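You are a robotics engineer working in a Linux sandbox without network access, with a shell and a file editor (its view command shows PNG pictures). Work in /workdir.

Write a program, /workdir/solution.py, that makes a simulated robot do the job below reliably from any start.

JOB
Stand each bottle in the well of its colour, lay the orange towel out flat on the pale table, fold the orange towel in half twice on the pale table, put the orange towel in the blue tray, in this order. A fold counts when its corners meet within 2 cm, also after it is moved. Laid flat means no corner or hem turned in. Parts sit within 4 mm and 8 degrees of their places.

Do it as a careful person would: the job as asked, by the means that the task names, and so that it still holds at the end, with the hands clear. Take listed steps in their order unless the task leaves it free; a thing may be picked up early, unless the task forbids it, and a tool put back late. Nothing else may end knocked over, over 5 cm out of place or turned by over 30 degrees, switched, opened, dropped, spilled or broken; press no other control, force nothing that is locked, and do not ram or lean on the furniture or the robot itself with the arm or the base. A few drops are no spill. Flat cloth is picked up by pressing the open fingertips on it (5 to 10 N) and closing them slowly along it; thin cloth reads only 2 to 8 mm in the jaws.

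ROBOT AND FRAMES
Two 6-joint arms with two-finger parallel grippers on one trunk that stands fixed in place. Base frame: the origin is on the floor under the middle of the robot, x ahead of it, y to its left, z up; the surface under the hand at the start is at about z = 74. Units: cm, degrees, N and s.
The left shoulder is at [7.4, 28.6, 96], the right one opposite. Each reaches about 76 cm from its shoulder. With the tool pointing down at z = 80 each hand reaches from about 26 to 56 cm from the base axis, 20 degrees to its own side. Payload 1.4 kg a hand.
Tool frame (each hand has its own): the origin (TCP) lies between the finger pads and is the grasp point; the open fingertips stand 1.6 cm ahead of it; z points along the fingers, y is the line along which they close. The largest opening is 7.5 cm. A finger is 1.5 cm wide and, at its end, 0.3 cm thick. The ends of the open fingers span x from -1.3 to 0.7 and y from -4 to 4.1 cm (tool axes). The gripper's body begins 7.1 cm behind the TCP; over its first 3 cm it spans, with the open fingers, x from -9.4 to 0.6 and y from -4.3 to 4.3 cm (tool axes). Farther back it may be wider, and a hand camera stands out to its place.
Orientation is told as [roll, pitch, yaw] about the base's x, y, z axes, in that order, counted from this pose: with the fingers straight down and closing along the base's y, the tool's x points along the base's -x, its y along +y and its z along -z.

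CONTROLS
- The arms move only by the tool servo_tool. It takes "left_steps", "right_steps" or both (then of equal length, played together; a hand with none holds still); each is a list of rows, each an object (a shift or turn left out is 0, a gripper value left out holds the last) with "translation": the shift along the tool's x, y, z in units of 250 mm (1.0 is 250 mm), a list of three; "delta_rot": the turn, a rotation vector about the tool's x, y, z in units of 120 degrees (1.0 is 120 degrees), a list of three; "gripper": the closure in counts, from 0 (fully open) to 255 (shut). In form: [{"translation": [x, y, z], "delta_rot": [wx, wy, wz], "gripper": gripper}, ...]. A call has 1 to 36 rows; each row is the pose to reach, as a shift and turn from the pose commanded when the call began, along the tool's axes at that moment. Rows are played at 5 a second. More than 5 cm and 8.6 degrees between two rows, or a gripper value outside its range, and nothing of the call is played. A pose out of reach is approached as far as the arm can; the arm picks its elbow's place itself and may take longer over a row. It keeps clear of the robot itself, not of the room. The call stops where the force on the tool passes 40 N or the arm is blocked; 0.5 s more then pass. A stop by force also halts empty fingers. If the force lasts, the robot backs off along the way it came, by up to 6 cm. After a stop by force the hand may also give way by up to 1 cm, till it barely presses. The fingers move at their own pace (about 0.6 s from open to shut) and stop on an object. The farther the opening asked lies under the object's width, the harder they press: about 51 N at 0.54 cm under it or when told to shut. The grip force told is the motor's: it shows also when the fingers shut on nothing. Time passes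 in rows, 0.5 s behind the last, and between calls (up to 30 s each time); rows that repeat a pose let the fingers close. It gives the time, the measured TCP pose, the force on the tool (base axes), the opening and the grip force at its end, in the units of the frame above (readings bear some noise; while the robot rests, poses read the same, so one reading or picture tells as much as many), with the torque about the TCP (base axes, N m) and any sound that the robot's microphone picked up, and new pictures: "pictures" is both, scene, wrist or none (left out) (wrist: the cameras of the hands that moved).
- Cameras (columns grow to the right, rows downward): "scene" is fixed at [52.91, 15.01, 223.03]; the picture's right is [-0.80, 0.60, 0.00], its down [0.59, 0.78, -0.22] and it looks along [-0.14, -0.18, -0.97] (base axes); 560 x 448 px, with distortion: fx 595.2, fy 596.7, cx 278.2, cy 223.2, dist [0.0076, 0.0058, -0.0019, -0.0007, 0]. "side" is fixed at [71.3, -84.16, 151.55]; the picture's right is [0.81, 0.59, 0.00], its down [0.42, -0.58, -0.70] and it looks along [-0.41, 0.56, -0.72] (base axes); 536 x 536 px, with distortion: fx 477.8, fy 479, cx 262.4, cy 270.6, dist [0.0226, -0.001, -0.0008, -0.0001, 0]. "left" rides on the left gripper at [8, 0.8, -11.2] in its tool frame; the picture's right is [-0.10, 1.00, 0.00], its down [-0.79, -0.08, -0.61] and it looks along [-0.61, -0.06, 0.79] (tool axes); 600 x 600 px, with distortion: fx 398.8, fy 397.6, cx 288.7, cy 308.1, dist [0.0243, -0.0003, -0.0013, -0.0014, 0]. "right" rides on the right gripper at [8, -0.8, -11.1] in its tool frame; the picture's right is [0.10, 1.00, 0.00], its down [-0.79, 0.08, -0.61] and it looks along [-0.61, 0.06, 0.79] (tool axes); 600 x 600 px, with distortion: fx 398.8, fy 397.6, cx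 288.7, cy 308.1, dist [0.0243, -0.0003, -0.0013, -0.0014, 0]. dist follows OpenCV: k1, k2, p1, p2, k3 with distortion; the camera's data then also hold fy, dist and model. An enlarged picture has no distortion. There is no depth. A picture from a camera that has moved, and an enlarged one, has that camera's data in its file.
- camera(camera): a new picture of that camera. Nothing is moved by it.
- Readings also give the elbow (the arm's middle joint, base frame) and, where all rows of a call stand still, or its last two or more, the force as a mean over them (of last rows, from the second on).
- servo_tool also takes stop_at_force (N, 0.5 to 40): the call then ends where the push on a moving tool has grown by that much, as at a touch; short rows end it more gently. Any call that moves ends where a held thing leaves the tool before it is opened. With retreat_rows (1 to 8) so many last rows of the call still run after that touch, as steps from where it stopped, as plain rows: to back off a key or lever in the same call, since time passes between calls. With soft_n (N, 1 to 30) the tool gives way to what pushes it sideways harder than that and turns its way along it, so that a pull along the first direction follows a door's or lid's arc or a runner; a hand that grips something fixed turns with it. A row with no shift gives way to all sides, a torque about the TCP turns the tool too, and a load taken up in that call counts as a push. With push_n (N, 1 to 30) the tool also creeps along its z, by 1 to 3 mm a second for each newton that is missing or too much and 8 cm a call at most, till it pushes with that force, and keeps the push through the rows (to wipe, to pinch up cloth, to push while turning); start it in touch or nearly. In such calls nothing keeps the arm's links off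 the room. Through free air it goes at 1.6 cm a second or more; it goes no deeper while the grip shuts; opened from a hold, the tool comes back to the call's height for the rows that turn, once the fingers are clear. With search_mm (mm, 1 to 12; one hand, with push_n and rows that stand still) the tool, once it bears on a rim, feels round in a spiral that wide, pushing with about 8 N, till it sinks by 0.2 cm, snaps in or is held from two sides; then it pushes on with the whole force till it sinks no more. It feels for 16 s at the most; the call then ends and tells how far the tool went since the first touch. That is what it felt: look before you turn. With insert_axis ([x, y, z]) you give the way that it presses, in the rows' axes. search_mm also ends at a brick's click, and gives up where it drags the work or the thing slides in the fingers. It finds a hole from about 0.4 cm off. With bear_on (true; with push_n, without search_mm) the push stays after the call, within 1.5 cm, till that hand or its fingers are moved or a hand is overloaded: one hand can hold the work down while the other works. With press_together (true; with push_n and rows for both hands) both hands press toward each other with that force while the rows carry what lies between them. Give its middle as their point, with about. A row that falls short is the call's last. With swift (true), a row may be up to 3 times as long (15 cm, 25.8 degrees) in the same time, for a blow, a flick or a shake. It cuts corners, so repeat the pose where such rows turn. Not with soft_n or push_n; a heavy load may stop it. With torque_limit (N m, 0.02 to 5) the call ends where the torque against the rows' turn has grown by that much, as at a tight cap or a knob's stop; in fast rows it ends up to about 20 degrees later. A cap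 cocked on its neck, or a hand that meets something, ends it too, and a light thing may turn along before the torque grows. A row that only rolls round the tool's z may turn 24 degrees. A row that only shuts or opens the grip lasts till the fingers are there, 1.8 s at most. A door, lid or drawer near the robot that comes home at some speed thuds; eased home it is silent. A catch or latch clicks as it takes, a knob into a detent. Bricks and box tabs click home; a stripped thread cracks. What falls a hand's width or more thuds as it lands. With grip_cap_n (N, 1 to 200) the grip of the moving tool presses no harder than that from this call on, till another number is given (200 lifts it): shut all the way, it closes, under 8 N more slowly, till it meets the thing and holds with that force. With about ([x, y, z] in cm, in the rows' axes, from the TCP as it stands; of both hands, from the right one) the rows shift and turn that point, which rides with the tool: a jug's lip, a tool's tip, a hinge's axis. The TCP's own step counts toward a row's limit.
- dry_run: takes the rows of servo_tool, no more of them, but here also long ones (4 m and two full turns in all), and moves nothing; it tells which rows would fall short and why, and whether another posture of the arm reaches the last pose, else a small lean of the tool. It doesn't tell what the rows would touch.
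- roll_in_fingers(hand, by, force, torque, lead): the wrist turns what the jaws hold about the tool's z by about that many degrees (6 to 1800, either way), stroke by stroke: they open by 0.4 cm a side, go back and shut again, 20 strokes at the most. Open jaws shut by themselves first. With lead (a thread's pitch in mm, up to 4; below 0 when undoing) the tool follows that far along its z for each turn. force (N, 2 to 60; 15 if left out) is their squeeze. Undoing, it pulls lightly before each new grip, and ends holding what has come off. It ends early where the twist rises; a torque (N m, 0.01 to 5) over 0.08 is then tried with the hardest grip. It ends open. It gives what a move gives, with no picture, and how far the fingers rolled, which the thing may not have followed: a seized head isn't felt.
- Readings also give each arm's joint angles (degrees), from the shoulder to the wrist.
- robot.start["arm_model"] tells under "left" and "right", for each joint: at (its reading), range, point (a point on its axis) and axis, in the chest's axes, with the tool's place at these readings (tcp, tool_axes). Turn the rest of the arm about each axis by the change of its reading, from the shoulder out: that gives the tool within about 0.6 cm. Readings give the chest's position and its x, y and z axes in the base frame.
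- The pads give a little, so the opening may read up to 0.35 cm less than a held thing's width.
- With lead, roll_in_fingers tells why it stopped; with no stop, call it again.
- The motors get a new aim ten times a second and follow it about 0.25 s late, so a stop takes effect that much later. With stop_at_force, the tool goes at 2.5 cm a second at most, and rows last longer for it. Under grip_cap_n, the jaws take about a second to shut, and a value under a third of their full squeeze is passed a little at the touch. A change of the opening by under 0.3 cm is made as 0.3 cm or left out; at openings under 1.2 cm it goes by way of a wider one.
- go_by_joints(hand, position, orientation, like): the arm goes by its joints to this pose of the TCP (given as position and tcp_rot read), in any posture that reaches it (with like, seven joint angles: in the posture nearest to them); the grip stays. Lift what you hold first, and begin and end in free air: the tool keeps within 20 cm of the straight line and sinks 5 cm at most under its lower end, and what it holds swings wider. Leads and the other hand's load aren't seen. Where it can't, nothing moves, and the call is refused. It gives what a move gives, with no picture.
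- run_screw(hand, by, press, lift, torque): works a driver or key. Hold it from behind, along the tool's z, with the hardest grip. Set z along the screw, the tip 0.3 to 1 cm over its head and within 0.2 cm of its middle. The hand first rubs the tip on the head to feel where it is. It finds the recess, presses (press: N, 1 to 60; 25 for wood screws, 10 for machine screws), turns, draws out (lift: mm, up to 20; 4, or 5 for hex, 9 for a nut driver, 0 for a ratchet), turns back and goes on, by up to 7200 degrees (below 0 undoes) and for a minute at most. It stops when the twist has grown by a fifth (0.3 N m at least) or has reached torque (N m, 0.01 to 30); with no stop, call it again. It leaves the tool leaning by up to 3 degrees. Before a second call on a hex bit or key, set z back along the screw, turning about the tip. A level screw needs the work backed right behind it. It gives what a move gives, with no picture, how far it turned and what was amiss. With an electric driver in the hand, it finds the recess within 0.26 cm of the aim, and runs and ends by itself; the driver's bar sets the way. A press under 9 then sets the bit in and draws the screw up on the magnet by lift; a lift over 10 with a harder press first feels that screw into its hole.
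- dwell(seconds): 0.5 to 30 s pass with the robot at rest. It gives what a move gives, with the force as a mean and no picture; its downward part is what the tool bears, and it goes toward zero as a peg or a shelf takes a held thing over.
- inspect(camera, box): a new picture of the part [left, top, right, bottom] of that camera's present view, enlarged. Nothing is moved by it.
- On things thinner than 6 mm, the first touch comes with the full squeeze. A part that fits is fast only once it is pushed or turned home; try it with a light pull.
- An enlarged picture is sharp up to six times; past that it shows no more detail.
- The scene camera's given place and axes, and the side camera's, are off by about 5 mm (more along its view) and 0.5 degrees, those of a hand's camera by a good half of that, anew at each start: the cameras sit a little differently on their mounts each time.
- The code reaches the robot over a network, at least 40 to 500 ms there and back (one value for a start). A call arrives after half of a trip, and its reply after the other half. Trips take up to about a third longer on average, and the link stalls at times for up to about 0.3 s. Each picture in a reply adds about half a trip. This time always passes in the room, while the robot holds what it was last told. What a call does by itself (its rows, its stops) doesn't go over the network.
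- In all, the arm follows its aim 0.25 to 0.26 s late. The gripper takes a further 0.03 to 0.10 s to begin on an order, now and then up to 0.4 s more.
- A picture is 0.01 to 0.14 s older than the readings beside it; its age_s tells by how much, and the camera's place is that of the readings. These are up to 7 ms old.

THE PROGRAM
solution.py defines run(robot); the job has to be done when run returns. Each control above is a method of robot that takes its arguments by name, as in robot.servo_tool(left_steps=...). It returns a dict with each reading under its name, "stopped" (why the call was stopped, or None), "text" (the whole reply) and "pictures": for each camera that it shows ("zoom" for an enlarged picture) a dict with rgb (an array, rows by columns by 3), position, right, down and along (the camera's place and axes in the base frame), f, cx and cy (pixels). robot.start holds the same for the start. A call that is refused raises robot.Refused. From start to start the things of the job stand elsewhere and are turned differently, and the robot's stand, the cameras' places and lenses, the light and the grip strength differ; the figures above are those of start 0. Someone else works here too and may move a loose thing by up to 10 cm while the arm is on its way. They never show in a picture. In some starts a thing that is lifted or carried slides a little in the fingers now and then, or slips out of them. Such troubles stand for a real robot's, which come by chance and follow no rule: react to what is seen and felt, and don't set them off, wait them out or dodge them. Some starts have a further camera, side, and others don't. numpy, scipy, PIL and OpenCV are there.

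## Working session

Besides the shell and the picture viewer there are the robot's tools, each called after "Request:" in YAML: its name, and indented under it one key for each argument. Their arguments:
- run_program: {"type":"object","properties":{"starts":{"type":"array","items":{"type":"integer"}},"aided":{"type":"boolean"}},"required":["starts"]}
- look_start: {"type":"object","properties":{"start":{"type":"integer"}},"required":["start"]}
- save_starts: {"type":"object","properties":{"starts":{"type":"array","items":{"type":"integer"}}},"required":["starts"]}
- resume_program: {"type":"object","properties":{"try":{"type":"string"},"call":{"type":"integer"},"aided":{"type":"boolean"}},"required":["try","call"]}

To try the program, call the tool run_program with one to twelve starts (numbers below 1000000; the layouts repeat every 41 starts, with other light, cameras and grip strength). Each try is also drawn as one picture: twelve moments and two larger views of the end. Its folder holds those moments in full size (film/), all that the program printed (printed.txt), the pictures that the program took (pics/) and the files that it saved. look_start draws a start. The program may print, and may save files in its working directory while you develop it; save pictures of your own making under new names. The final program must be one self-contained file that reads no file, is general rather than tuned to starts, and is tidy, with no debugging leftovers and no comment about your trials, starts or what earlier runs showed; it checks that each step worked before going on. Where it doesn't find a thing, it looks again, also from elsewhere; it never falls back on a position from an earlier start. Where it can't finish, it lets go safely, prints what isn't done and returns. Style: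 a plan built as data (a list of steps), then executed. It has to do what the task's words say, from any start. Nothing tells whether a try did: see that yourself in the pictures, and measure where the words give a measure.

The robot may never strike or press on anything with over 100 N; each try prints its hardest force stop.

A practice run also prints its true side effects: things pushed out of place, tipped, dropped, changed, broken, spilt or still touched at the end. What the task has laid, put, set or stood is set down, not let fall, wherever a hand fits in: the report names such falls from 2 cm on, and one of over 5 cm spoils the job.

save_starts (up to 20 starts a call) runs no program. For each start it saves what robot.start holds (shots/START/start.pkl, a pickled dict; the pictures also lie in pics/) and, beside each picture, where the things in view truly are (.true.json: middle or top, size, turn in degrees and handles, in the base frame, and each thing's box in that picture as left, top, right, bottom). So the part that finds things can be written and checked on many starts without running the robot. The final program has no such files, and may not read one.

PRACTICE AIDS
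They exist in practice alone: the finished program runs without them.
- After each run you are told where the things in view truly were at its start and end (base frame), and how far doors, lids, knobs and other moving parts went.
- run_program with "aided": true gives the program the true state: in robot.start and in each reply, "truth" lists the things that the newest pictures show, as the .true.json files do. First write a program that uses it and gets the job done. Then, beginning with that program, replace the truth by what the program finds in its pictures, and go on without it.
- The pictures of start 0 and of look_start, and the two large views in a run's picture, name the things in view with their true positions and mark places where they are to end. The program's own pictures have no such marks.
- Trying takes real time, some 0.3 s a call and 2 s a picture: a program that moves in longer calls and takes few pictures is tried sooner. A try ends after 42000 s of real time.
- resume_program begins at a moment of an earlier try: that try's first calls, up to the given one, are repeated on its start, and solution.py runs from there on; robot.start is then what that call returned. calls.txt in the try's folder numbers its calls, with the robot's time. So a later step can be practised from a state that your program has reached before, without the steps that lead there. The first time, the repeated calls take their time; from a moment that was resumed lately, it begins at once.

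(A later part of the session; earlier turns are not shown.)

```bash
cd /workdir; cat dev/w2.py dev/w3.py; cat dev/w1.py; cat dev/fake.py
```

```text
import sys,time,os; sys.path.insert(0,'/workdir/dev');os.chdir('/tmp')
from b1 import *
def sheet(pose,l,w):
    r=placed(pose,rectangle(l,w));P=np.vstack([np.linspace(a,b,int(norm(a-b)*4),endpoint=False) for a,b in zip(r,np.roll(r,-1,0))]);return Outline(P,np.ones(len(P),bool))
for s in map(int,sys.argv[1:]):
    room=true_room(s);room.bottles={c:room.over_well(c,-WELL_DEPTH) for c in COLOURS};F=Fake(s);rig=Rig(F)
    room.tray=frame(room.tray.p,(bearing(room.tray.R[:,0])+90)%180-90)
    by=0 if spare_room(room)>3.6 else next((by for by in (3, 4.5, 6, 7.5, 9) if spare_room(room, by) > 4.3), 10)
    room.tray=shifted(room.tray,-by*room.tray.R[:,1]);gap,lane=plan_lane(room.obstacles())
    print(s,'lane',lane.p[:2],bearing(lane.R[:,0]).round(),'holder',room.holder.pose.p[:2],'tray',room.tray.p[:2])
    for ahead,aside,tw in ((18.5,-0.5,5),(18.5,-0.5,0),(18.5,-2.5,0),(18.5,1.5,0),(21.5,-0.5,0)):
        room.towel=sheet(Pose(placed(lane,[ahead,aside,0]),lane.R@turn('z',tw)),29.8,22.2)
        pinches,then=edge_pinches(SECOND_FOLD,fit_sheet(room.towel).corners);ob=room.obstacles()
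        cost,poses=plan_pinches(rig,pinches,ob,1.5,then,play=5)
        print('  ',ahead,aside,tw,'cost %.1f'%cost,end=' ')
        for h,p in poses.items():
            names=list(room.bottles)+['wall','holder','board','tray']
            cl={n:min(clearance(h,q,[b],o) for q,o in ((p,6.7),(closed_to(pinches[h],p,1),1.))) for n,b in zip(names,ob)};n=min(cl,key=cl.get)
            print(h[0],'yaw %.0f lean %.0f'%(yaw_of(p.R),np.degrees(np.arcsin(p.R[1,2]))),n,'%.1f'%cl[n],'plate %.1f'%clearance(h,p,[PLATE_BERTH],6.7),'slack %.0f'%rig.arms[h].slack(p),'later %.1f'%awkwardness(rig,h,stacked([joined(then[h],p)]),ob)[0],end=' | ')
        print()
import sys,time,os; sys.path.insert(0,'/workdir/dev');os.chdir('/tmp')
from b1 import *
def sheet(pose,l,w):
    r=placed(pose,rectangle(l,w));P=np.vstack([np.linspace(a,b,int(norm(a-b)*4),endpoint=False) for a,b in zip(r,np.roll(r,-1,0))]);return Outline(P,np.ones(len(P),bool))
O=[(a,s,t) for a in (15.5,16.5,17.5) for s in (0,1.5,3) for t in (0,5)];print('     ',*['%4.1f'%o[0] for o in O]);print('     ',*['%4.1f'%o[1] for o in O]);print('     ',*['%4d'%o[2] for o in O])
for s in map(int,sys.argv[1:]):
    room=true_room(s);room.bottles={c:room.over_well(c,-WELL_DEPTH) for c in COLOURS};F=Fake(s);rig=Rig(F)
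    room.tray=frame(room.tray.p,(bearing(room.tray.R[:,0])+90)%180-90)
    by=0 if spare_room(room)>3.6 else next((by for by in (3, 4.5, 6, 7.5, 9) if spare_room(room, by) > 4.3), 10)
    room.tray=shifted(room.tray,-by*room.tray.R[:,1]);gap,lane=plan_lane(room.obstacles());out=[]
    for ahead,aside,tw in O:
        room.towel=sheet(Pose(placed(lane,[ahead,aside,0]),lane.R@turn('z',tw)),29.8,22.2)
        pinches,then=edge_pinches(SECOND_FOLD,fit_sheet(room.towel).corners)
        out.append(plan_pinches(rig,pinches,room.obstacles(),1.5,then,play=5)[0])
    print('%5d'%s,*['%4.1f'%c for c in out],flush=True)
# offline: towel motions with ideal perception
import sys,time,os; sys.path.insert(0,'/workdir/dev');os.chdir('/tmp')
from b1 import *
from v import views
def sheet(pose,l,w):
    r=placed(pose,rectangle(l,w));P=np.vstack([np.linspace(a,b,int(norm(a-b)*4),endpoint=False) for a,b in zip(r,np.roll(r,-1,0))]);return Outline(P,np.ones(len(P),bool))
v=[v for v in views('006_start7') if v.n==26][0];heap=find_towel(v,lambda P:P[:,0]<0)
S={}
sol.VERBOSE=os.environ.get("V")
sol.survey_towel=lambda rig,room,h=0:(raise_hands(rig,room.obstacles()),clear_view(rig,WORK_AREA.points(),room.obstacles()))
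sol.confirm_towel=lambda *a:0;sol.survey_tray=lambda *a:0
sol.find_far_edge=lambda o,near,w:Pose(placed(near,[30.5 if w>26 else 30,0,0]),near.R)
sol.find_free_edge=lambda o,near,w:Pose(placed(near,[2,0,0]),near.R);sol.find_crease=lambda *a:np.zeros(2);sol.find_towel=lambda *a:room.towel
_carry=sol.carry
def carry2(rig,st,ob,*a,**k):
    if 'stop_at_force' in k:
        t,f=st[0];m=(t['left'].p+t['right'].p)/2;sp=next(S['spans']);st=[({h:Pose(m+unit(p.p-m)*sp/2,p.R) for h,p in t.items()},f)]
    _carry(rig,st,ob,*a,**k)
sol.carry=carry2
_sl=sol.slide_towel
def sl(rig,room,now,t,p,h,*a):
    _sl(rig,room,now,t,p,h,*a);room.towel=sheet(Pose(placed(lane,[16.3,0,0]),lane.R),44.8,29.3) if 1 else sheet(Pose(placed(lane,[15,0,0]),lane.R@turn('z',-72)),14.8,22.2)
sol.slide_towel=sl
_catch=sol.catch_lowest
def catch2(*a): _catch(*a);S['L'].pop(0)
sol.catch_lowest=catch2
Rig.hand_view=lambda r,h:r.arms[h].camera_pose(r.arms[h].read,r.arms[h].errors)
sol.sight_lowest=lambda cam:(cam.p,unit(max((a.tip for a in rig.arms.values()),key=lambda p:p[2])-S['L'][0]*UP+(3+s%4)*heading(s*77)-cam.p))
_ex=sol.exchange_corner
def ex(rig,room,lane,yaws,hand): S['side']=HANDS[hand];r=_ex(rig,room,lane,yaws,hand);S['side']=0;return r
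sol.exchange_corner=ex
_tr=sol.trail_corner
def tr(rig,room,lane,hand): S['trail']=HANDS[hand];r=_tr(rig,room,lane,hand);S['trail']=0;return r
sol.trail_corner=tr
_dbg=sol.dbg
def dbg2(*a):
    _dbg(*a)
    if a[0]=='MISHAP': out.append(str(a[1]))
    if a[0]=='in reach' and a[2]>5: out.append((a[1],round(float(a[2]),1)))
    if a[0]=='slide' and a[3]>12: out.append(('slide',round(float(a[3]),1)))
sol.dbg=dbg2
Rig.look=lambda s,p:None
sol.PICS=False;sol._true_towel=lambda:''
for s in map(int,sys.argv[1:]) if sys.argv[1:] else range(30):
    room=true_room(s);room.bottles={c:room.over_well(c,-WELL_DEPTH) for c in COLOURS};F=Fake(s);rig=Rig(F)
    room.tray=frame(room.tray.p,(bearing(room.tray.R[:,0])+90)%180-90);out=[];t0=time.time()
    def do(n,f):
        if os.environ.get('ONLY') and n not in os.environ['ONLY'].split(','): return
        try: sol.survey_towel(rig,room);f()
        except Trouble as e: out.append((n,str(e)))
    by=0 if spare_room(room)>3.6 else next((by for by in (3, 4.5, 6, 7.5, 9) if spare_room(room, by) > 4.3), 10)
    if by: do('push',lambda:push_tray(rig,room,by));room.tray=shifted(room.tray,-by*room.tray.R[:,1])
    gap,lane=plan_lane(room.obstacles())
    room.towel=heap._replace(points=heap.points-heap.points.mean(0)+at_height(common.truth(s)['orange towel']['centre'],74))
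    def diamond(p,f): return sheet(frame(placed(lane,p)+7*heading(bearing(lane.R[:,0])+f),bearing(lane.R[:,0])+f+45),10,10)
    sol.find_towel=lambda *a:diamond([31+s%3,6*S['trail'],0],140+s%5*20) if S.get('trail') else diamond([6+s%3*3,S['side']*(14-s%4*2),0],-45*S['side']) if S.get('side') else room.towel
    seq=iter([diamond([6+s%3*3,-14+s%4*2,0],45)]);S['spans']=iter([25]);S['L']=[50] if s%2 else [28+s%5*4,50,51]
    do('short',lambda:flatten_towel(rig,room))
    seq=iter([diamond([8,-12,0],45)]*2);S['spans']=iter([42,25]);S['L']=[30+s%5*3,44,50,49,50] if s%2 else [52,49]
    room.towel=sheet(frame(placed(lane,[36,-8,0]),30),20,20);room.laid=shake_out;do('far',lambda:flatten_towel(rig,room))
    room.laid=None;seq=iter([])
    room.towel=sheet(Pose(placed(lane,[24,0,0]),lane.R),32,29.3)
    do('shake1',lambda:flatten_towel(rig,room))
    room.laid=shake_out;do('draw',lambda:flatten_towel(rig,room))
    room.towel=sheet(Pose(placed(lane,[20.2,0,0]),lane.R),44.8,29.8);do('fold1',lambda:halve_towel(rig,room));room.towel=sheet(Pose(placed(lane,[24.7,0,0]),lane.R),44.8,29.3);do('fold1',lambda:halve_towel(rig,room))
    room.towel=sheet(Pose(placed(lane,[21,0,0]),lane.R),22.2,29.8);do('turn',lambda:turn_towel(rig,room))
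    R=lane.R@turn("z",1);Y=min(-0.22*lane.p[1],3)-0.5
    room.towel=sheet(Pose(placed(lane,[17.8,Y,0]),R),29.8,22.2);F.hold=0.8;do("fold2",lambda:quarter_towel(rig,room))
    room.towel=sheet(Pose(placed(lane,[25,Y,0]),R),14.8,22.2);F.hold=1;room.packet_facing=0;do('put',lambda:put_in_tray(rig,room))
    if by: do('back',lambda:push_tray(rig,room,-by))
    print(s,by,'gap %.1f'%gap,lane.p[:2],bearing(lane.R[:,0]).round(),out,'%.0fs sim %.0fs cpu'%(F.t,time.time()-t0),flush=True)
# offline stand-in for the robot: ideal servo, no physics
from sol import *
import sol,pickle
from common import load
class Fake:
    class Refused(Exception): pass
    def __init__(s,start): s.start=load(start);s.r={k:v for k,v in s.start.items() if k!='pictures'};s.t=0;s.hold=0.5
    def dwell(s,seconds): s.t+=seconds;return dict(s.r,stopped=None,text="",time=s.t)
    def servo_tool(s,**k):
        for h in HANDS:
            st=k.get(h+'_steps')
            if not st: continue
            assert len(st)<=36
            p=np.array(s.r[h+'_position'],float);R=turn('xyz',s.r[h+'_tcp_rot'])@FINGERS_DOWN;lp,lR=p,R
            for row in st:
                q,Q=p+R@np.array(row['translation'])*25,R@turn_by(np.array(row['delta_rot'])*120)
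                assert norm(q-lp)<5 and norm(turn_vector(lR.T@Q))<8.6,(norm(q-lp),norm(turn_vector(lR.T@Q)))
                j=inverse(h,Pose(q,Q));sl=np.minimum(j-JOINT_RANGE[:,0],JOINT_RANGE[:,1]-j).min();cl=clearance(h,Pose(q,Q),[],4.)
                if sl<-.5 or cl<-.2: print('  !!',h,q,j,'slack %.1f clear %.1f'%(sl,cl))
                lp,lR=q,Q
                if 'gripper' in row: s.r[h+'_grip_width']=max(s.hold,7.5*(1-row['gripper']/255))
            s.r[h+'_position']=lp;s.r[h+'_tcp_rot']=Rotation.from_matrix(lR@FINGERS_DOWN).as_euler('xyz',degrees=True);n=len(st)
        s.t+=n/5+.5
        return dict(s.r,stopped=None,text='',time=s.t)
```

```bash
cd /workdir; cat > dev/w6.py <<'EOF'
import sys,time,os; sys.path.insert(0,'/workdir/dev');os.chdir('/tmp')
from b1 import *
def sheet(pose,l,w):
    r=placed(pose,rectangle(l,w));P=np.vstack([np.linspace(a,b,int(norm(a-b)*4),endpoint=False) for a,b in zip(r,np.roll(r,-1,0))]);return Outline(P,np.ones(len(P),bool))
O=[(x,d) for d in (4.6,5.6) for x in (20.5,21.5,22,22.5,23,24)];print('     ',*['%4.1f'%o[0] for o in O]);print('     ',*['%4.1f'%o[1] for o in O])
for s in map(int,sys.argv[1:]):
    room=true_room(s);room.bottles={c:room.over_well(c,-WELL_DEPTH) for c in COLOURS};F=Fake(s);rig=Rig(F)
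    room.tray=frame(room.tray.p,(bearing(room.tray.R[:,0])+90)%180-90)
    by=0 if spare_room(room)>3.6 else next((by for by in (3, 4.5, 6, 7.5, 9) if spare_room(room, by) > 4.3), 10)
    room.tray=shifted(room.tray,-by*room.tray.R[:,1]);gap,lane=plan_lane(room.obstacles());out=[]
    for x,d in O:
        room.towel=sheet(Pose(placed(lane,[x-23+22.5,0,0]),lane.R),45,29.3)
        pinches,then=edge_pinches(FIRST_FOLD._replace(pinch=(d,6.7,3.0)),fit_sheet(room.towel).corners)
        out.append(plan_pinches(rig,pinches,room.obstacles(),1.5,then,play=5)[0])
    print('%5d'%s,*['%4.1f'%c for c in out],lane.p[:2],bearing(lane.R[:,0]).round(),flush=True)
EOF
export OMP_NUM_THREADS=1 OPENBLAS_NUM_THREADS=1; (python3 dev/w6.py $(seq 0 14) > /tmp/a.txt 2>&1 & python3 dev/w6.py $(seq 15 29) > /tmp/b.txt 2>&1; wait); cat /tmp/a.txt /tmp/b.txt; nproc
```

```text
      20.5 21.5 22.0 22.5 23.0 24.0 20.5 21.5 22.0 22.5 23.0 24.0
       4.6  4.6  4.6  4.6  4.6  4.6  5.6  5.6  5.6  5.6  5.6  5.6
    0  inf  inf  inf  inf  5.6  3.3  inf  inf  5.6  4.3  3.3  2.4 [ 23.8 -11. ] 4.0
    1  inf  inf  inf  inf  7.4  2.9  inf  inf  6.9  4.3  2.5  0.8 [ 23.  -14.5] 0.0
    2  inf  inf  inf  inf  9.0  3.4  inf  inf  7.2  4.0  2.8  2.0 [ 23.8 -13. ] -4.0
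    3  inf  inf  inf  inf  4.7  2.0  inf  inf  4.7  3.0  2.0  0.6 [ 23.8 -16.5] -4.0
    4  inf  inf  inf  inf  6.9  2.8  inf  inf  6.9  4.3  2.3  0.4 [ 23. -12.] 0.0
    5  inf  inf  inf  inf  6.9  2.7  inf  inf  6.9  4.4  2.4  0.5 [ 23. -15.] 0.0
    6  inf  inf  inf  inf  7.0  2.4  inf  inf  5.0  3.2  2.2  0.8 [23.8 -6.5] -4.0
    7  inf  inf  inf  inf  6.9  2.3  inf  inf  6.9  4.3  2.3  0.4 [ 23. -11.] 0.0
    8  inf  inf  inf  inf  5.6  3.6  inf  inf  4.2  3.1  2.7  2.1 [ 23.8 -18.5] 4.0
    9  inf  inf  inf  inf  7.7  3.2  inf  inf  7.5  5.0  3.1  1.1 [ 23.  -17.5] 0.0
   10  inf  inf  inf  inf  6.9  2.6  inf  inf  6.9  4.3  2.3  0.4 [23.  -9.5] 0.0
   11  inf  inf  inf  inf  7.4  2.9  inf  inf  6.9  4.3  2.6  0.8 [ 23. -15.] 0.0
   12  inf  inf  inf  inf  9.1  3.4  inf  inf  7.8  4.0  2.9  2.1 [ 23.8 -12.5] -4.0
   13  inf  inf  inf  inf  9.0  3.3  inf  inf  8.7  4.1  3.0  2.0 [ 23.8 -12. ] -4.0
   14  inf  inf  inf  inf  8.6  3.9  inf  inf  7.2  4.8  3.2  1.7 [ 23. -13.] 0.0
      20.5 21.5 22.0 22.5 23.0 24.0 20.5 21.5 22.0 22.5 23.0 24.0
       4.6  4.6  4.6  4.6  4.6  4.6  5.6  5.6  5.6  5.6  5.6  5.6
   15  inf  inf  inf  inf  6.9  2.3  inf  inf  6.9  4.3  2.3  0.4 [ 23.  -11.5] 0.0
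   16  inf  inf  inf  inf  7.1  2.6  inf  inf  6.9  4.3  2.5  0.6 [23.  -6.5] 0.0
   17  inf  inf  inf  inf  7.1  2.5  inf  inf  7.1  4.5  2.6  0.6 [23. -5.] 0.0
   18  inf  inf  inf  inf  6.9  2.4  inf  inf  6.9  4.3  2.4  0.4 [ 23.  -16.5] 0.0
   19  inf  inf  inf  inf  7.6  2.9  inf  inf  7.6  4.9  2.9  0.7 [23.  -4.5] 0.0
   20  inf  inf  inf  inf  9.4  4.2  inf  inf  9.4  6.3  4.3  2.5 [ 23.  -16.5] 0.0
   21  inf  inf  inf  inf  6.9  2.3  inf  inf  6.9  4.3  2.3  0.4 [23.  -8.5] 0.0
   22  inf  inf  inf  inf  6.9  2.3  inf  inf  6.9  4.3  2.3  0.4 [ 23. -13.] 0.0
   23  inf  inf  inf  inf  7.4  2.9  inf  inf  5.7  3.4  2.2  1.2 [ 23.8 -19.5] -4.0
   24  inf  inf  inf  inf  7.0  2.5  inf  inf  7.0  4.5  2.5  0.7 [ 23. -19.] 0.0
   25  inf  inf  inf  inf  8.2  3.9  inf  inf  8.0  5.6  3.8  1.9 [23. -8.] 0.0
   26  inf  inf  inf  inf  9.2  4.0  inf  inf  9.2  6.2  4.2  2.3 [ 23. -13.] 0.0
   27  inf  inf  inf 40.4 12.7  3.7  inf 40.4 10.1  4.3  3.4  2.4 [24.6 -3.5] -8.0
   28  inf  inf  inf  inf  6.9  2.4  inf  inf  6.9  4.3  2.3  0.4 [23. -8.] 0.0
   29  inf  inf  inf  inf  5.8  3.3  inf  inf  5.8  4.4  3.4  2.4 [ 23.8 -14.5] 4.0
1
```

```bash
cd /workdir; for s in 11 6; do awk '/STEP fold the towel in half 2/{p=1} p{print} /STEP put/{exit}' runs/072_start$s/log.txt | grep -v "dry run" | cut -c1-250 | sed 's/np.float64//g; s/array//g'; done | head -120
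```

```text
[213 391s] STEP fold the towel in half 2
[213 391s] slide ((7, 10), (7, -10)) -0.41 2.54 {'left': (([-30.  , -30.41]), ([-0.41, -0.59])), 'right': (([-15.  , -15.41]), ([-0.21, -0.21]))}
[214 396s]    mv l tip [50.   -4.68 90.14] err [ 0.05 -0.36  1.08] 1.09 F [-4.1  2.6 -0.7] w 5.97   
[214 396s]    mv r tip [ 50.52 -24.38  89.15] err [ 0.45 -0.08  0.2 ] 0.09 F [-4.3 -1.  -1.3] w 5.97   
[215 397s]    mv l tip [49.98 -3.95 80.02] err [ 0.08  0.33 -0.17] 0.56 F [ 1.3 -0.8  0.5] w 5.97   
[215 397s]    mv r tip [ 49.52 -24.33  80.2 ] err [-0.55 -0.    0.  ] 0.13 F [ 0.6 -0.6 -0.3] w 5.97   
[216 399s]    mv l tip [49.8  -3.6  74.52] err [-0.06  0.68 -0.68] 0.87 F [ 0.5 -0.5  1.3] w 5.97   
[216 399s]    mv r tip [ 50.1  -24.2   75.19] err [ 0.04  0.11 -0.01] 0.13 F [0.7 0.5 1. ] w 5.97   
[217 402s]    mv l tip [54.9  -4.05 74.43] err [ 0.24  0.43 -0.76] 0.53 F [ 2.7 -3.   3.8] w 5.97 {'push_n': 2}  
[217 402s]    mv r tip [ 54.67 -24.39  74.7 ] err [-0.03  0.12 -0.51] 0.56 F [-0.1  0.6  4.4] w 5.97 {'push_n': 2}  
[218 403s]    mv l tip [54.77 -3.88 76.29] err [-0.1   0.15 -0.63] 0.47 F [ 2.7 -3.3 -1.8] w 5.97   
[218 403s]    mv r tip [ 54.86 -24.57  76.7 ] err [ 0.18 -0.19 -0.5 ] 0.34 F [ 2.2  0.  -1. ] w 5.97   
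[219 404s]    mv l tip [54.79 -3.83 87.87] err [ 0.04  0.03 -0.12] 0.09 F [-0.9  0.3 -2.1] w 5.97   
[219 404s]    mv r tip [ 54.8  -24.65  88.03] err [-0.06 -0.07  0.03] 0.13 F [ 4.4  0.2 -0.4] w 5.97   
[220 408s]    mv l tip [ 8.48  4.29 97.98] err [ 0.21  0.17 -0.05] 0.51 F [ 0.1 -2.1  0.5] w 5.97   
[220 408s]    mv r tip [ 22.64 -49.88  98.17] err [-0.08  0.05  0.14] 0.38 F [ 1.1 -2.3  1.3] w 5.97   
[221 408s] tray 0.11 [ 48.66 -50.75  74.  ] 13.18
[222 408s] TOWEL area 1329.77 at [ 47.39 -14.43] -0.61 sides [29.14 44.35 28.85 43.7 ] ragged 0.84 flaws [0.4, 0.3, 2.1, 0.8]
[222 408s]       TRUE [ 69.3 -29.8  75.1  69.7  -1.   75.9  26.4   0.2  74.3  25.  -28.9  75.1] top 75.9 open 0.99 gaps03,12,01,23 [44.31 43.32 28.8  29.13]
[222 408s] STEP fold the towel in half 3
[222 408s] in reach 1 0.79
[222 408s] take corners 0.79 {'left': ((-92.0), ([ 0.05, -0.  , -1.  ])), 'right': ((-91.0), ([ 0.06,  0.31, -0.95]))}
[223 412s]    mv l tip [26.93 -2.39 89.22] err [-0.02  0.04  0.32] 0.21 F [-1.9  4.4  0. ] w 6.67   
[223 412s]    mv r tip [ 26.4  -25.57  89.21] err [0.08 0.18 0.26] 0.44 F [-0.1 -0.3  1.1] w 6.67   
[224 413s]    mv l tip [27.09 -2.31 79.76] err [0.14 0.12 0.35] 0.18 F [-0.7  1.4  0.9] w 6.67   
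[224 413s]    mv r tip [ 26.41 -25.47  79.72] err [0.09 0.28 0.15] 0.49 F [-0.7  1.2  1.4] w 6.67   
[225 413s] confirm left 2.5 73 0
[225 413s] confirm left -2.5 73 0
[226 413s] confirm right 2.5 73 0
[226 413s] confirm right -2.5 73 0
[227 415s]    mv l tip [26.99 -2.43 74.82] err [0.04 0.   0.4 ] 0.28 F [0.3 0.6 1.2] w 6.67   
[227 415s]    mv r tip [ 26.47 -25.65  74.79] err [0.14 0.1  0.22] 0.56 F [0.5 0.  1.4] w 6.67   
[228 419s]    mv l tip [29.74 -2.17 73.95] err [-0.54  0.33 -0.33] 1.35 F [-4.4  0.7  9.5] w 0.9 {'push_n': 6, 'insert_axis': [0.0, -0.05233595624294384, 0.9986295347545739]}  
[229 423s]    mv r tip [ 29.39 -24.74  74.41] err [-0.25  1.    0.02] 2.97 F [-3.4  0.4  4.8] w 0.41 {'push_n': 6, 'insert_axis': [-0.30859349732391056, -0.052335956242943835, 0.949753126393135]}  
[230 425s]    mv l tip [30.16 -2.65 76.86] err [ 0.39 -0.47 -0.57] 0.34 F [ 0.1 -1.9 -0.1] w 0.41   
[230 425s]    mv r tip [ 29.9  -25.56  77.53] err [ 0.47 -0.76 -0.36] 0.86 F [ 1.6  0.4 -1.3] w 0.41   
[230 425s] layers [0.41, 0.41] [([ 4.04, -2.35, -0.05]), ([4.29, 4.22, 0.41])]
[230 425s]   carry [('l', ([29.75, -2.02, 83.  ]), ([0., 0., 0.])), ('r', ([ 29.39, -24.9 ,  83.  ]), ([ -0., -15.,   0.]))] 0.33
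[230 425s]   carry [('l', ([26.25, -1.97, 94.  ]), ([0., 0., 0.])), ('r', ([ 25.89, -24.84,  94.  ]), ([ -0., -15.,   0.]))] 0.48
[231 427s]    mv l tip [26.42 -2.18 93.78] err [ 0.19 -0.23 -0.22] 0.41 F [-0.5  1.3 -2.3] w 0.41   
[231 427s]    mv r tip [ 25.49 -24.64  93.8 ] err [-0.37  0.24 -0.19] 1.4 F [ 0.1  1.2 -1.2] w 0.41   
[232 427s] far edge [ 56.7  -13.93  74.  ] [-12.71   0.59   0.  ] -0.43
[232 427s]   carry [('l', ([34.54, -0.07, 90.  ]), ([0., 0., 0.])), ('r', ([ 33.99, -22.94,  90.  ]), ([0., 0., 0.]))] 0.14
[232 427s]   carry [('l', ([43.53, -0.29, 87.5 ]), ([ -0., -15.,  -0.])), ('r', ([ 42.99, -23.16,  87.5 ]), ([0., 0., 0.]))] 0.39
[232 427s]   carry [('l', ([49.53, -0.43, 80.5 ]), ([ -0., -15.,  -0.])), ('r', ([ 48.99, -23.3 ,  80.5 ]), ([0., 0., 0.]))] 0.34
[233 431s]    mv l tip [49.31 -0.62 80.65] err [-0.19 -0.19  0.16] 0.82 F [-4.5  3.4 -0.1] w 0.41   
[233 431s]    mv r tip [ 49.19 -23.21  80.17] err [ 0.19  0.09 -0.33] 0.65 F [-2.6 -0.1  0.5] w 0.41   
[233 431s]   carry [('l', ([52.53, -0.5 , 76.  ]), ([ -0., -15.,  -0.])), ('r', ([ 51.99, -23.37,  76.  ]), ([0., 0., 0.]))] 0.3
[234 433s]    mv l tip [52.36 -0.62 75.94] err [-0.13 -0.11 -0.05] 0.93 F [-4.6  3.   0.2] w 0.41   
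[234 433s]    mv r tip [ 51.96 -23.43  75.83] err [-0.04 -0.05 -0.17] 0.53 F [-3.3  2.1  1.7] w 0.41   
[235 435s]    mv l tip [54.59 -0.1  76.6 ] err [-0.01  0.25 -0.22] 0.83 F [-0.4  0.4  0.1] w 5.54   
[235 435s]    mv r tip [ 54.46 -23.63  75.7 ] err [-0.02 -0.14 -0.44] 0.9 F [-5.6  0.5  2.1] w 5.51   
[236 439s]    mv l tip [56.31  1.68 80.74] err [ 0.45 -0.29  0.64] 1.29 F [ 0.3  0.2 -0.5] w 5.54   
[236 439s]    mv r tip [ 58.72 -23.35  79.6 ] err [-0.25  0.19 -0.53] 0.59 F [ 0.8 -0.1 -0.4] w 5.51   
[237 440s]    mv l tip [52.54  5.29 87.59] err [-0.22  0.27 -0.43] 1.67 F [ 4.2 -4.   1.2] w 5.54   
[237 440s]    mv r tip [ 55.88 -23.66  87.59] err [-0.1  -0.13 -0.41] 0.53 F [ 6.4 -1.4  0.2] w 5.51   
[238 444s]    mv l tip [ 8.6   3.8  97.62] err [ 0.28 -0.31 -0.39] 1.68 F [ 0.  -2.8  1.5] w 5.54   
[238 444s]    mv r tip [  6.22 -55.7   98.23] err [0.24 0.32 0.2 ] 0.78 F [ 1.5 -0.7  1.3] w 5.51   
[239 444s] tray 0.11 [ 48.67 -50.76  74.  ] 13.22
[240 444s] TOWEL area 689.08 at [ 45.82 -12.93] 0.84 sides [29.83 20.61 30.94 21.91] ragged 1.8 flaws [0.9, 11.4, 12.1, 0.5, 0.1]
[240 444s]       TRUE [ 56.3 -28.9  74.9  57.3   0.3  74.7  57.5   2.1  75.7  58.  -26.7  75.4] top 76.2 open 0.52 gaps03,12,01,23 [ 2.78  1.81 29.22 28.8 ]
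[240 444s] STEP turn the halved towel 1
[240 444s] slide ((-7.5, 10.5), (7.5, -10.5)) -95.84 1.4 {'left': (([ 60.  , -35.84]), ([-0.21, -0.41])), 'right': (([ 60.  , -35.84]), ([-0.21,  0.  ]))}
[241 452s]    mv l tip [37.89 -2.35 88.76] err [-0.25  0.18 -0.19] 0.49 F [-3.7  4.  -0.8] w 6.03   
[241 452s]    mv r tip [ 53.41 -22.89  88.67] err [-0.05  0.45 -0.29] 1.0 F [-5.6 -1.  -1.4] w 6.0   
[242 453s]    mv l tip [37.83 -2.23 80.06] err [-0.3   0.31 -0.13] 0.47 F [ 0.3 -0.2  0.2] w 6.03   
[242 453s]    mv r tip [ 53.5  -23.56  80.31] err [ 0.02 -0.25  0.11] 0.24 F [-2.3  0.5  0.6] w 6.0   
[243 454s]    mv l tip [38.1  -2.55 75.29] err [-0.05 -0.02  0.09] 0.34 F [-0.4  0.2 -0.2] w 6.03   
[243 454s]    mv r tip [ 53.37 -23.69  75.18] err [-0.11 -0.37 -0.02] 0.25 F [-5.3 -1.1  1.9] w 6.0   
[244 462s]    mv l tip [51.88 -4.88 74.65] err [-0.    0.05 -0.55] 0.42 F [ 4.2 -3.8  1.7] w 6.03 {'push_n': 2}  
[244 462s]    mv r tip [ 29.97 -18.55  74.79] err [ 0.24 -0.48 -0.43] 1.01 F [-0.9 -1.4  2.9] w 6.0 {'push_n': 2}  
[245 463s]    mv l tip [51.94 -4.68 76.91] err [ 0.09  0.18 -0.23] 0.17 F [ 5.1 -3.8 -0.8] w 6.03   
[245 463s]    mv r tip [ 29.77 -18.25  77.14] err [-0.19  0.3  -0.14] 0.62 F [ 2.1  0.  -1.3] w 6.0   
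[246 464s]    mv l tip [48.86 -4.79 87.91] err [ 0.01  0.05 -0.08] 0.5 F [ 0.3 -0.2 -1.4] w 6.03   
[246 464s]    mv r tip [ 29.63 -18.63  88.17] err [-0.33 -0.08  0.17] 0.55 F [ 0.1  0.2 -1.5] w 6.0   
[247 467s]    mv l tip [ 8.03  3.93 97.68] err [-0.27 -0.2  -0.35] 0.47 F [ 0.9 -2.1  0.6] w 6.03   
[247 467s]    mv r tip [ 22.15 -50.1   97.69] err [-0.55 -0.19 -0.34] 1.14 F [ 1.   0.6 -0.4] w 6.0   
[248 467s] tray 0.11 [ 48.67 -50.76  74.  ] 13.23
[249 467s] TOWEL area 690.0 at [ 40.95 -11.96] -0.89 sides [20.13 30.76 22.61 29.62] ragged 1.78 flaws [17.4, 12.5, 0.2, 0.1, 0.8]
[249 467s]       TRUE [ 25.6 -22.   75.3  54.7 -23.7  74.7  56.4 -24.   75.7  27.5 -23.8  75.4] top 76.3 open 0.53 gaps03,12,01,23 [ 2.62  1.73 29.15 28.9 ]
[249 467s] STEP fold the towel in half again 1
[249 467s] in reach 2 4.8
[249 467s] take corners 4.83 {'left': ((-93.0), ([ 0.1 , -0.21, -0.97])), 'right': ((-91.0), ([ 0.12,  0.58, -0.8 ]))}
[250 472s]    mv l tip [27.67 -4.6  88.87] err [ 0.23  0.25 -0.09] 0.07 F [-1.3  3.  -1.1] w 6.73   
[250 472s]    mv r tip [ 27.03 -19.07  89.26] err [ 0.27 -0.1   0.1 ] 0.43 F [ 1.  -0.4  0.2] w 6.7   
[251 473s]    mv l tip [27.8  -4.64 80.05] err [0.37 0.21 0.18] 0.23 F [0.1 0.2 1.3] w 6.73   
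[251 473s]    mv r tip [ 26.99 -19.09  80.44] err [ 0.22 -0.12  0.33] 0.51 F [ 0.  -0.2  0.9] w 6.7   
[252 473s] confirm left 2.5 73 0
[252 473s] confirm left -2.5 69 0
[253 473s] confirm right 2.5 77 0
[253 473s] confirm right -2.5 77 0
[254 474s]    mv l tip [27.25 -4.98 74.74] err [-0.21 -0.15 -0.15] 0.46 F [-0.3  1.1  1.4] w 6.73   
[254 474s]    mv r tip [ 27.01 -18.78  75.18] err [0.23 0.19 0.06] 0.59 F [-1.  -1.1  1.5] w 6.7   
[255 479s]    mv l tip [30.35 -5.07 74.21] err [-0.43 -0.09 -0.3 ] 0.58 F [-3.8  0.8  9.9] w 0.9 {'push_n': 6, 'insert_axis': [0.20657520446265806, -0.11320321376790672, 0.9718599267866891]}  
[256 482s]    mv r tip [ 28.07 -18.19  74.97] err [-2.03  0.89  0.23] 3.16 F [-0.6 -1.5  2.6] w 3.6 {'push_n': 6, 'insert_axis': [-0.5840068838595637, -0.11320321376790674, 0.803816516375012]} stopped in row 11 (right hand): the force on the tool pas
[257 483s]    mv r tip [ 28.45 -17.68  75.62] err [0.35 0.41 0.61] 6.24 F [1.3 0.  3.2] w 0.7 {'push_n': 6, 'insert_axis': [-0.5840068838595637, -0.11320321376790674, 0.803816516375012]} stopped in row 1 (right hand): the force on the tool passed its
[258 484s]    mv l tip [30.12 -5.12 78.02] err [-0.07  0.03 -0.01] 0.66 F [-0.4 -0.6 -1.8] w 0.75   ['stops so far: 2, the hardest at 40 N']
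[258 484s]    mv r tip [ 28.32 -18.24  78.36] err [-0.14 -0.54 -0.69] 4.45 F [ 1.2  0.5 -1.3] w 0.67   ['stops so far: 2, the hardest at 40 N']
[258 484s] layers [0.75, 0.67] [([ 4.02, -3.28,  0.53]), ([2.86, 4.27, 1.62])]
[258 484s]   carry [('l', ([32.21, -5.28, 80.  ]), ([ 2., 15.,  0.])), ('r', ([ 30.41, -18.13,  80.  ]), ([ -2., -15.,   0.]))] 0.72
[258 484s]   carry [('l', ([36.17, -5.83, 82.5 ]), ([ 2., 15.,  0.])), ('r', ([ 34.37, -18.68,  82.5 ]), ([ -2., -15.,   0.]))] 0.65
[259 486s]    mv l tip [36.26 -6.07 82.73] err [ 0.09 -0.26  0.23] 0.33 F [-4.4  3.6  0. ] w 0.72   ['stops so far: 2, the hardest at 40 N']
[259 486s]    mv r tip [ 34.05 -18.59  82.41] err [-0.3   0.11 -0.07] 1.16 F [ 0.7 -0.1 -1.9] w 0.64   ['stops so far: 2, the hardest at 40 N']
[260 486s] far edge [ 54.75 -13.07  74.  ] [-1.29 -0.89  0.  ] -2.84
[260 486s]   carry [('l', ([40.87, -6.52, 84.5 ]), ([0., 0., 0.])), ('r', ([ 41.18, -19.49,  84.5 ]), ([  1., -30.,   0.]))] 1.18
[260 486s]   carry [('l', ([45.87, -6.4 , 82.5 ]), ([  0., -15.,  -0.])), ('r', ([ 46.18, -19.37,  82.5 ]), ([-0., 15.,  0.]))] 1.42
[260 486s]   carry [('l', ([48.87, -6.33, 78.5 ]), ([  0., -15.,  -0.])), ('r', ([ 49.18, -19.3 ,  78.5 ]), ([-0., 15.,  0.]))] 0.74
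[261 489s]    mv l tip [48.54 -6.35 78.45] err [-0.3  -0.05 -0.05] 0.93 F [-4.3  4.4  0.4] w 0.75   ['stops so far: 2, the hardest at 40 N']
[261 489s]    mv r tip [ 49.22 -19.31  78.35] err [ 0.01  0.01 -0.14] 1.41 F [-4.9 -0.2  1.3] w 0.61   ['stops so far: 2, the hardest at 40 N']
[261 489s]   carry [('l', ([50.87, -6.28, 77.2 ]), ([  0., -15.,  -0.])), ('r', ([ 51.18, -19.25,  77.2 ]), ([-0., 15.,  0.]))] 0.74
[262 490s]    mv l tip [50.59 -6.34 77.21] err [-0.26 -0.08  0.01] 0.67 F [-4.5  4.3  0.7] w 0.75   ['stops so far: 2, the hardest at 40 N']
[262 490s]    mv r tip [ 51.16 -19.29  77.2 ] err [-0.04 -0.01  0.01] 1.05 F [-4.3  0.2  1.1] w 0.61   ['stops so far: 2, the hardest at 40 N']
[263 492s]    mv l tip [53.14 -6.11 78.39] err [-0.03 -0.15  0.3 ] 0.63 F [-3.3  3.4  0.5] w 5.51   ['stops so far: 2, the hardest at 40 N']
[263 492s]    mv r tip [ 52.73 -18.99  76.84] err [-0.07 -0.05 -0.11] 0.61 F [-4.1  0.9  0.2] w 5.51   ['stops so far: 2, the hardest at 40 N']
[264 494s]    mv l tip [54.5  -5.65 77.71] err [-1.13 -1.21 -3.83] 1.82 F [ 0.7 -0.3 -2.3] w 5.51   ['left hand out of reach, approached as far as the arm can: row 5 (row 5: the arm is stretched; short by 0.3 cm and 0.0 degrees)', 'stops so far: 2, t
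[264 494s]    mv r tip [ 52.66 -18.83  77.35] err [ 0.27 -0.   -3.4 ] 0.71 F [ 0.5 -0.8  0.3] w 5.51   ['left hand out of reach, approached as far as the arm can: row 5 (row 5: the arm is stretched; short by 0.3 cm and 0.0 degrees)', 'stops so far: 2
[265 495s]    mv l tip [51.41 -2.32 88.4 ] err [-0.07  0.33  0.41] 0.33 F [ 3.6 -4.3  0.8] w 5.51   ['stops so far: 2, the hardest at 40 N']
[265 495s]    mv r tip [ 49.55 -15.74  87.93] err [-0.12  0.1  -0.07] 0.17 F [ 1.4 -0.4 -1.1] w 5.51   ['stops so far: 2, the hardest at 40 N']
[266 499s]    mv l tip [ 8.57  3.86 97.75] err [ 0.28 -0.25 -0.26] 1.08 F [ 0.4 -1.5  2.1] w 5.51   ['stops so far: 2, the hardest at 40 N']
[266 499s]    mv r tip [  6.43 -55.89  97.84] err [ 0.43  0.1  -0.19] 0.4 F [ 0.1 -2.3  1.5] w 5.51   ['stops so far: 2, the hardest at 40 N']
```

```bash
cd /workdir; cat > dev/g3.py <<'EOF'
import sys,re,os,glob,numpy as np
np.set_printoptions(precision=1,suppress=True,linewidth=220,floatmode='fixed',sign=' ')
for d in sorted(sum((glob.glob(f'/workdir/runs/{r}*') for r in sys.argv[1:]),[])):
    L=open(d+'/log.txt').read().split('\n');step=''
    for i,l in enumerate(L):
        if 'STEP' in l: step=l
        if 'take corners' in l and 'fold the' in step:
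            v=[np.array(x.split(','),float) for x in re.findall(r'array\(\[(.*?)\]\)',l)];yaw=re.findall(r'float64\((.*?)\)',l)
            out=[]
            for m in L[i+1:i+22]:
                if 'push_n' in m:
                    e=np.array(re.search(r'err \[(.*?)\]',m)[1].split(),float);F=np.array(re.search(r' F \[(.*?)\]',m)[1].split(),float)
                    out.append(m.split('mv ')[1][0]+str(e)+('STOP'+re.search(r'row (\d+)',m)[1] if 'stopped' in m else 'F%.0f'%F[2]))
                if '] layers' in m: out.append(re.sub(r'array|np.float64|[(),]','',m.split('layers')[1]));break
            print(os.path.basename(d)[:3],d.split('start')[1].rjust(2),'2' if 'again' in step else '1',yaw,[round(np.degrees(np.arcsin(x[1]))) for x in v],*out)
EOF
python3 dev/g3.py 066 071 072 | cut -c1-220
```

```text
066  1 2 ['-90.0', '-87.0'] [-12, 30] l[-0.1 -0.2  0.4]F10 r[-0.5  0.9 -0.2]F9  [0.87 0.82] [[ 4.56 -3.29  0.95] [4.06 3.97 0.56]]
066 11 2 ['-88.0', '-85.0'] [-12, 30] l[-0.2 -0.0 -0.2]F11 r[-0.6  0.8  0.0]F6  [0.84 0.75] [[ 4.43 -3.11  0.28] [4.01 3.88 0.72]]
066 13 2 ['-89.0', '-86.0'] [-29, 24] l[ 0.1 -0.8  0.5]F8 r[-0.3  0.2  0.7]F5  [0.72 0.36] [[ 4.65 -4.06  1.2 ] [4.24 3.21 1.3 ]]
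066 13 2 ['-89.0', '-87.0'] [-24, 24]
066 13 2 ['-89.0', '-86.0'] [-24, 24]
066 13 2 ['-87.0', '-84.0'] [-29, 24] l[ 0.2 -1.0  0.6]F10 r[-0.4  0.1  0.7]F1  [0.72 0.39] [[ 4.72 -4.31  1.32] [4.18 3.11 1.33]]
066 13 2 ['-88.0', '-86.0'] [-24, 24] l[ 0.1 -0.3  0.5]F10 r[ 0.0 -0.1  0.8]F0
066 13 2 ['-89.0', '-86.0'] [-29, 24] l[ 0.4 -0.6  0.5]F8 r[-0.5  0.7  0.0]F9  [0.69 0.45] [[ 4.95 -3.86  1.17] [4.08 3.73 0.7 ]]
066 16 2 ['-89.0', '-86.0'] [-17, 30] l[ 0.3 -0.6 -0.0]F6 r[-0.5  1.2 -0.0]F8  [0.85 1.1] [[ 4.82 -3.88  0.5 ] [4.13 4.25 0.71]]
066  2 2 ['-93.0', '-90.0'] [-30, 24] l[-0.3 -0.7  0.1]F11 r[-0.6  0.8 -0.2]F11
066  2 2 ['-95.0', '-92.0'] [-30, 24] l[ 0.1 -0.8  0.1]F10 r[ 0.0  0.8  0.3]F3  [0.47 0.81] [[ 4.7  -4.07  0.9 ] [4.62 3.84 0.97]]
066  3 2 ['-94.0', '-91.0'] [-18, 30] l[ 0.3 -0.1  0.1]F10 r[ 0.1  1.1 -0.3]F5  [0.8 0.82] [[ 4.94 -3.34  0.76] [4.54 4.13 0.45]]
066  4 2 ['-90.0', '-87.0'] [-18, 30] l[ 0.1 -0.2  0.6]F16 r[-0.5  1.0 -0.2]F7  [0.83 1.21] [[ 4.67 -3.48  1.13] [4.1  4.06 0.53]]
066  5 2 ['-86.0', '-83.0'] [-23, 25] l[ 0.2 -0.6  0.6]F13 r[-1.0  1.4 -0.2]F10  [0.84 0.76] [[ 4.7  -3.88  1.26] [3.69 4.58 0.48]]
066  8 2 ['-92.0', '-89.0'] [-18, 30] l[ 0.3 -0.4  0.1]F12 r[-0.4  1.1 -0.1]F9  [0.83 0.78] [[ 4.87 -3.65  0.71] [4.14 4.19 0.6 ]]
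066  9 2 ['-91.0', '-88.0'] [-18, 30] l[-0.0 -0.4  0.8]F14 r[-0.4  1.2  0.0]F9  [0.77 1.06] [[ 4.57 -3.69  1.35] [4.19 4.25 0.71]]
071  1 2 ['-88.0', '-86.0'] [-12, 30] l[-0.2  0.0  0.3]F9 r[-0.7  1.0 -0.2]F9  [0.81 0.79] [[ 4.37 -3.07  0.84] [3.9  4.03 0.52]]
071 10 2 ['-87.0', '-85.0'] [-12, 30] l[ 0.2 -0.5  0.1]F10 r[-0.6  0.9 -0.3]F9  [0.84 0.72] [[ 4.85 -3.58  0.61] [3.99 4.   0.45]]
071 11 2 ['-86.0', '-84.0'] [-12, 36] l[-0.2  0.1 -0.3]F14 r[ 0.1  0.9  0.3]F6  [0.75 0.64] [[ 4.37 -2.92  0.25] [4.75 3.93 1.09]]
071  4 2 ['-89.0', '-87.0'] [-12, 30] l[-0.2 -0.0  0.5]F12 r[-0.8  0.9 -0.2]F8  [0.83 0.61] [[ 4.33 -3.12  1.04] [3.78 3.99 0.53]]
071  5 2 ['108.0', '-68.0'] [-31, 2]
071  5 2 ['108.0', '-68.0'] [-31, 2]
071  5 2 ['108.0', '-68.0'] [-31, 2]
071  5 2 ['108.0', '-68.0'] [-31, 2]
071  5 2 ['108.0', '-68.0'] [-31, 2]
071  5 2 ['108.0', '-68.0'] [-31, 2]
071  5 2 ['108.0', '-68.0'] [-31, 2]
071  5 2 ['108.0', '-68.0'] [-31, 2]
071  6 2 ['-93.0', '-91.0'] [-6, 35] l[-0.1  0.2  0.1]F11 r[-0.3  0.5  0.3]F6  [1.0 0.72] [[ 4.45 -2.7   0.66] [4.24 3.47 1.06]]
071  7 2 ['-85.0', '-82.0'] [-12, 31] l[-0.7  0.1 -0.1]F12 r[-0.2  1.2 -0.1]F9  [0.78 0.96] [[ 3.91 -3.02  0.44] [4.46 4.27 0.63]]
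072 10 1 ['-94.0', '-93.0'] [0, 17] l[-0.4  0.3 -0.0]F9 r[-0.5  0.7 -0.2]F9  [0.55 0.32] [[ 3.19 -2.33  0.26] [3.02 4.01 0.28]]
072 10 2 ['-92.0', '-89.0'] [-12, 36] l[ 0.0  0.2  0.0]F11 r[-3.6  0.6 -0.1]STOP6  [0.78 0.7] [[ 4.52 -2.99  0.66] [4.27 3.03 0.84]]
072 11 1 ['-92.0', '-91.0'] [0, 18] l[-0.5  0.3 -0.3]F10 r[-0.2  1.0  0.0]F5  [0.41 0.41] [[ 4.04 -2.35 -0.05] [4.29 4.22 0.41]]
072 11 2 ['-93.0', '-91.0'] [-12, 35] l[-0.4 -0.1 -0.3]F10 r[-2.0  0.9  0.2]STOP11 r[ 0.3  0.4  0.6]STOP1  [0.75 0.67] [[ 4.02 -3.28  0.53] [2.86 4.27 1.62]]
072 13 1 ['-101.0', '80.0'] [-18, 17] l[-0.4 -0.1  0.4]F9 r[-0.7  0.5  0.1]F11  [0.39 0.42] [[ 3.19 -3.26  0.84] [2.83 3.42 0.48]]
072 13 2 ['-94.0', '-92.0'] [-6, 29] l[-0.2  0.4  0.4]F9 r[-0.5  1.1 -0.0]F9  [0.93 0.78] [[ 4.39 -2.53  0.91] [3.99 4.12 0.71]]
072  3 1 ['-99.0', '82.0'] [-18, 12] l[-0.2 -0.3  0.1]F12 r[-0.7  0.1 -0.1]F13  [0.42 0.59] [[ 4.49 -3.43  0.49] [3.91 3.05 0.18]]
072  3 2 ['-98.0', '-95.0'] [-31, 23] l[-0.0 -0.8  0.2]F9 r[-0.4  0.9 -0.3]F9  [0.88 0.61] [[ 4.66 -4.1   0.96] [4.03 3.92 0.32]]
072  6 1 ['-95.0', '85.0'] [6, 29] l[-0.4  0.3  0.2]F9 r[ 0.0  0.7  0.3]F12  [0.36 0.4] [[ 3.15 -2.11  0.53] [3.53 3.73 0.8 ]]
072  6 2 ['-97.0', '-93.0'] [-7, 35] l[-0.3  0.3  0.2]F10 r[-3.2  0.6  0.4]STOP4  [0.72 0.58] [[ 4.16 -2.66  0.8 ] [4.19 3.54 1.25]]
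```

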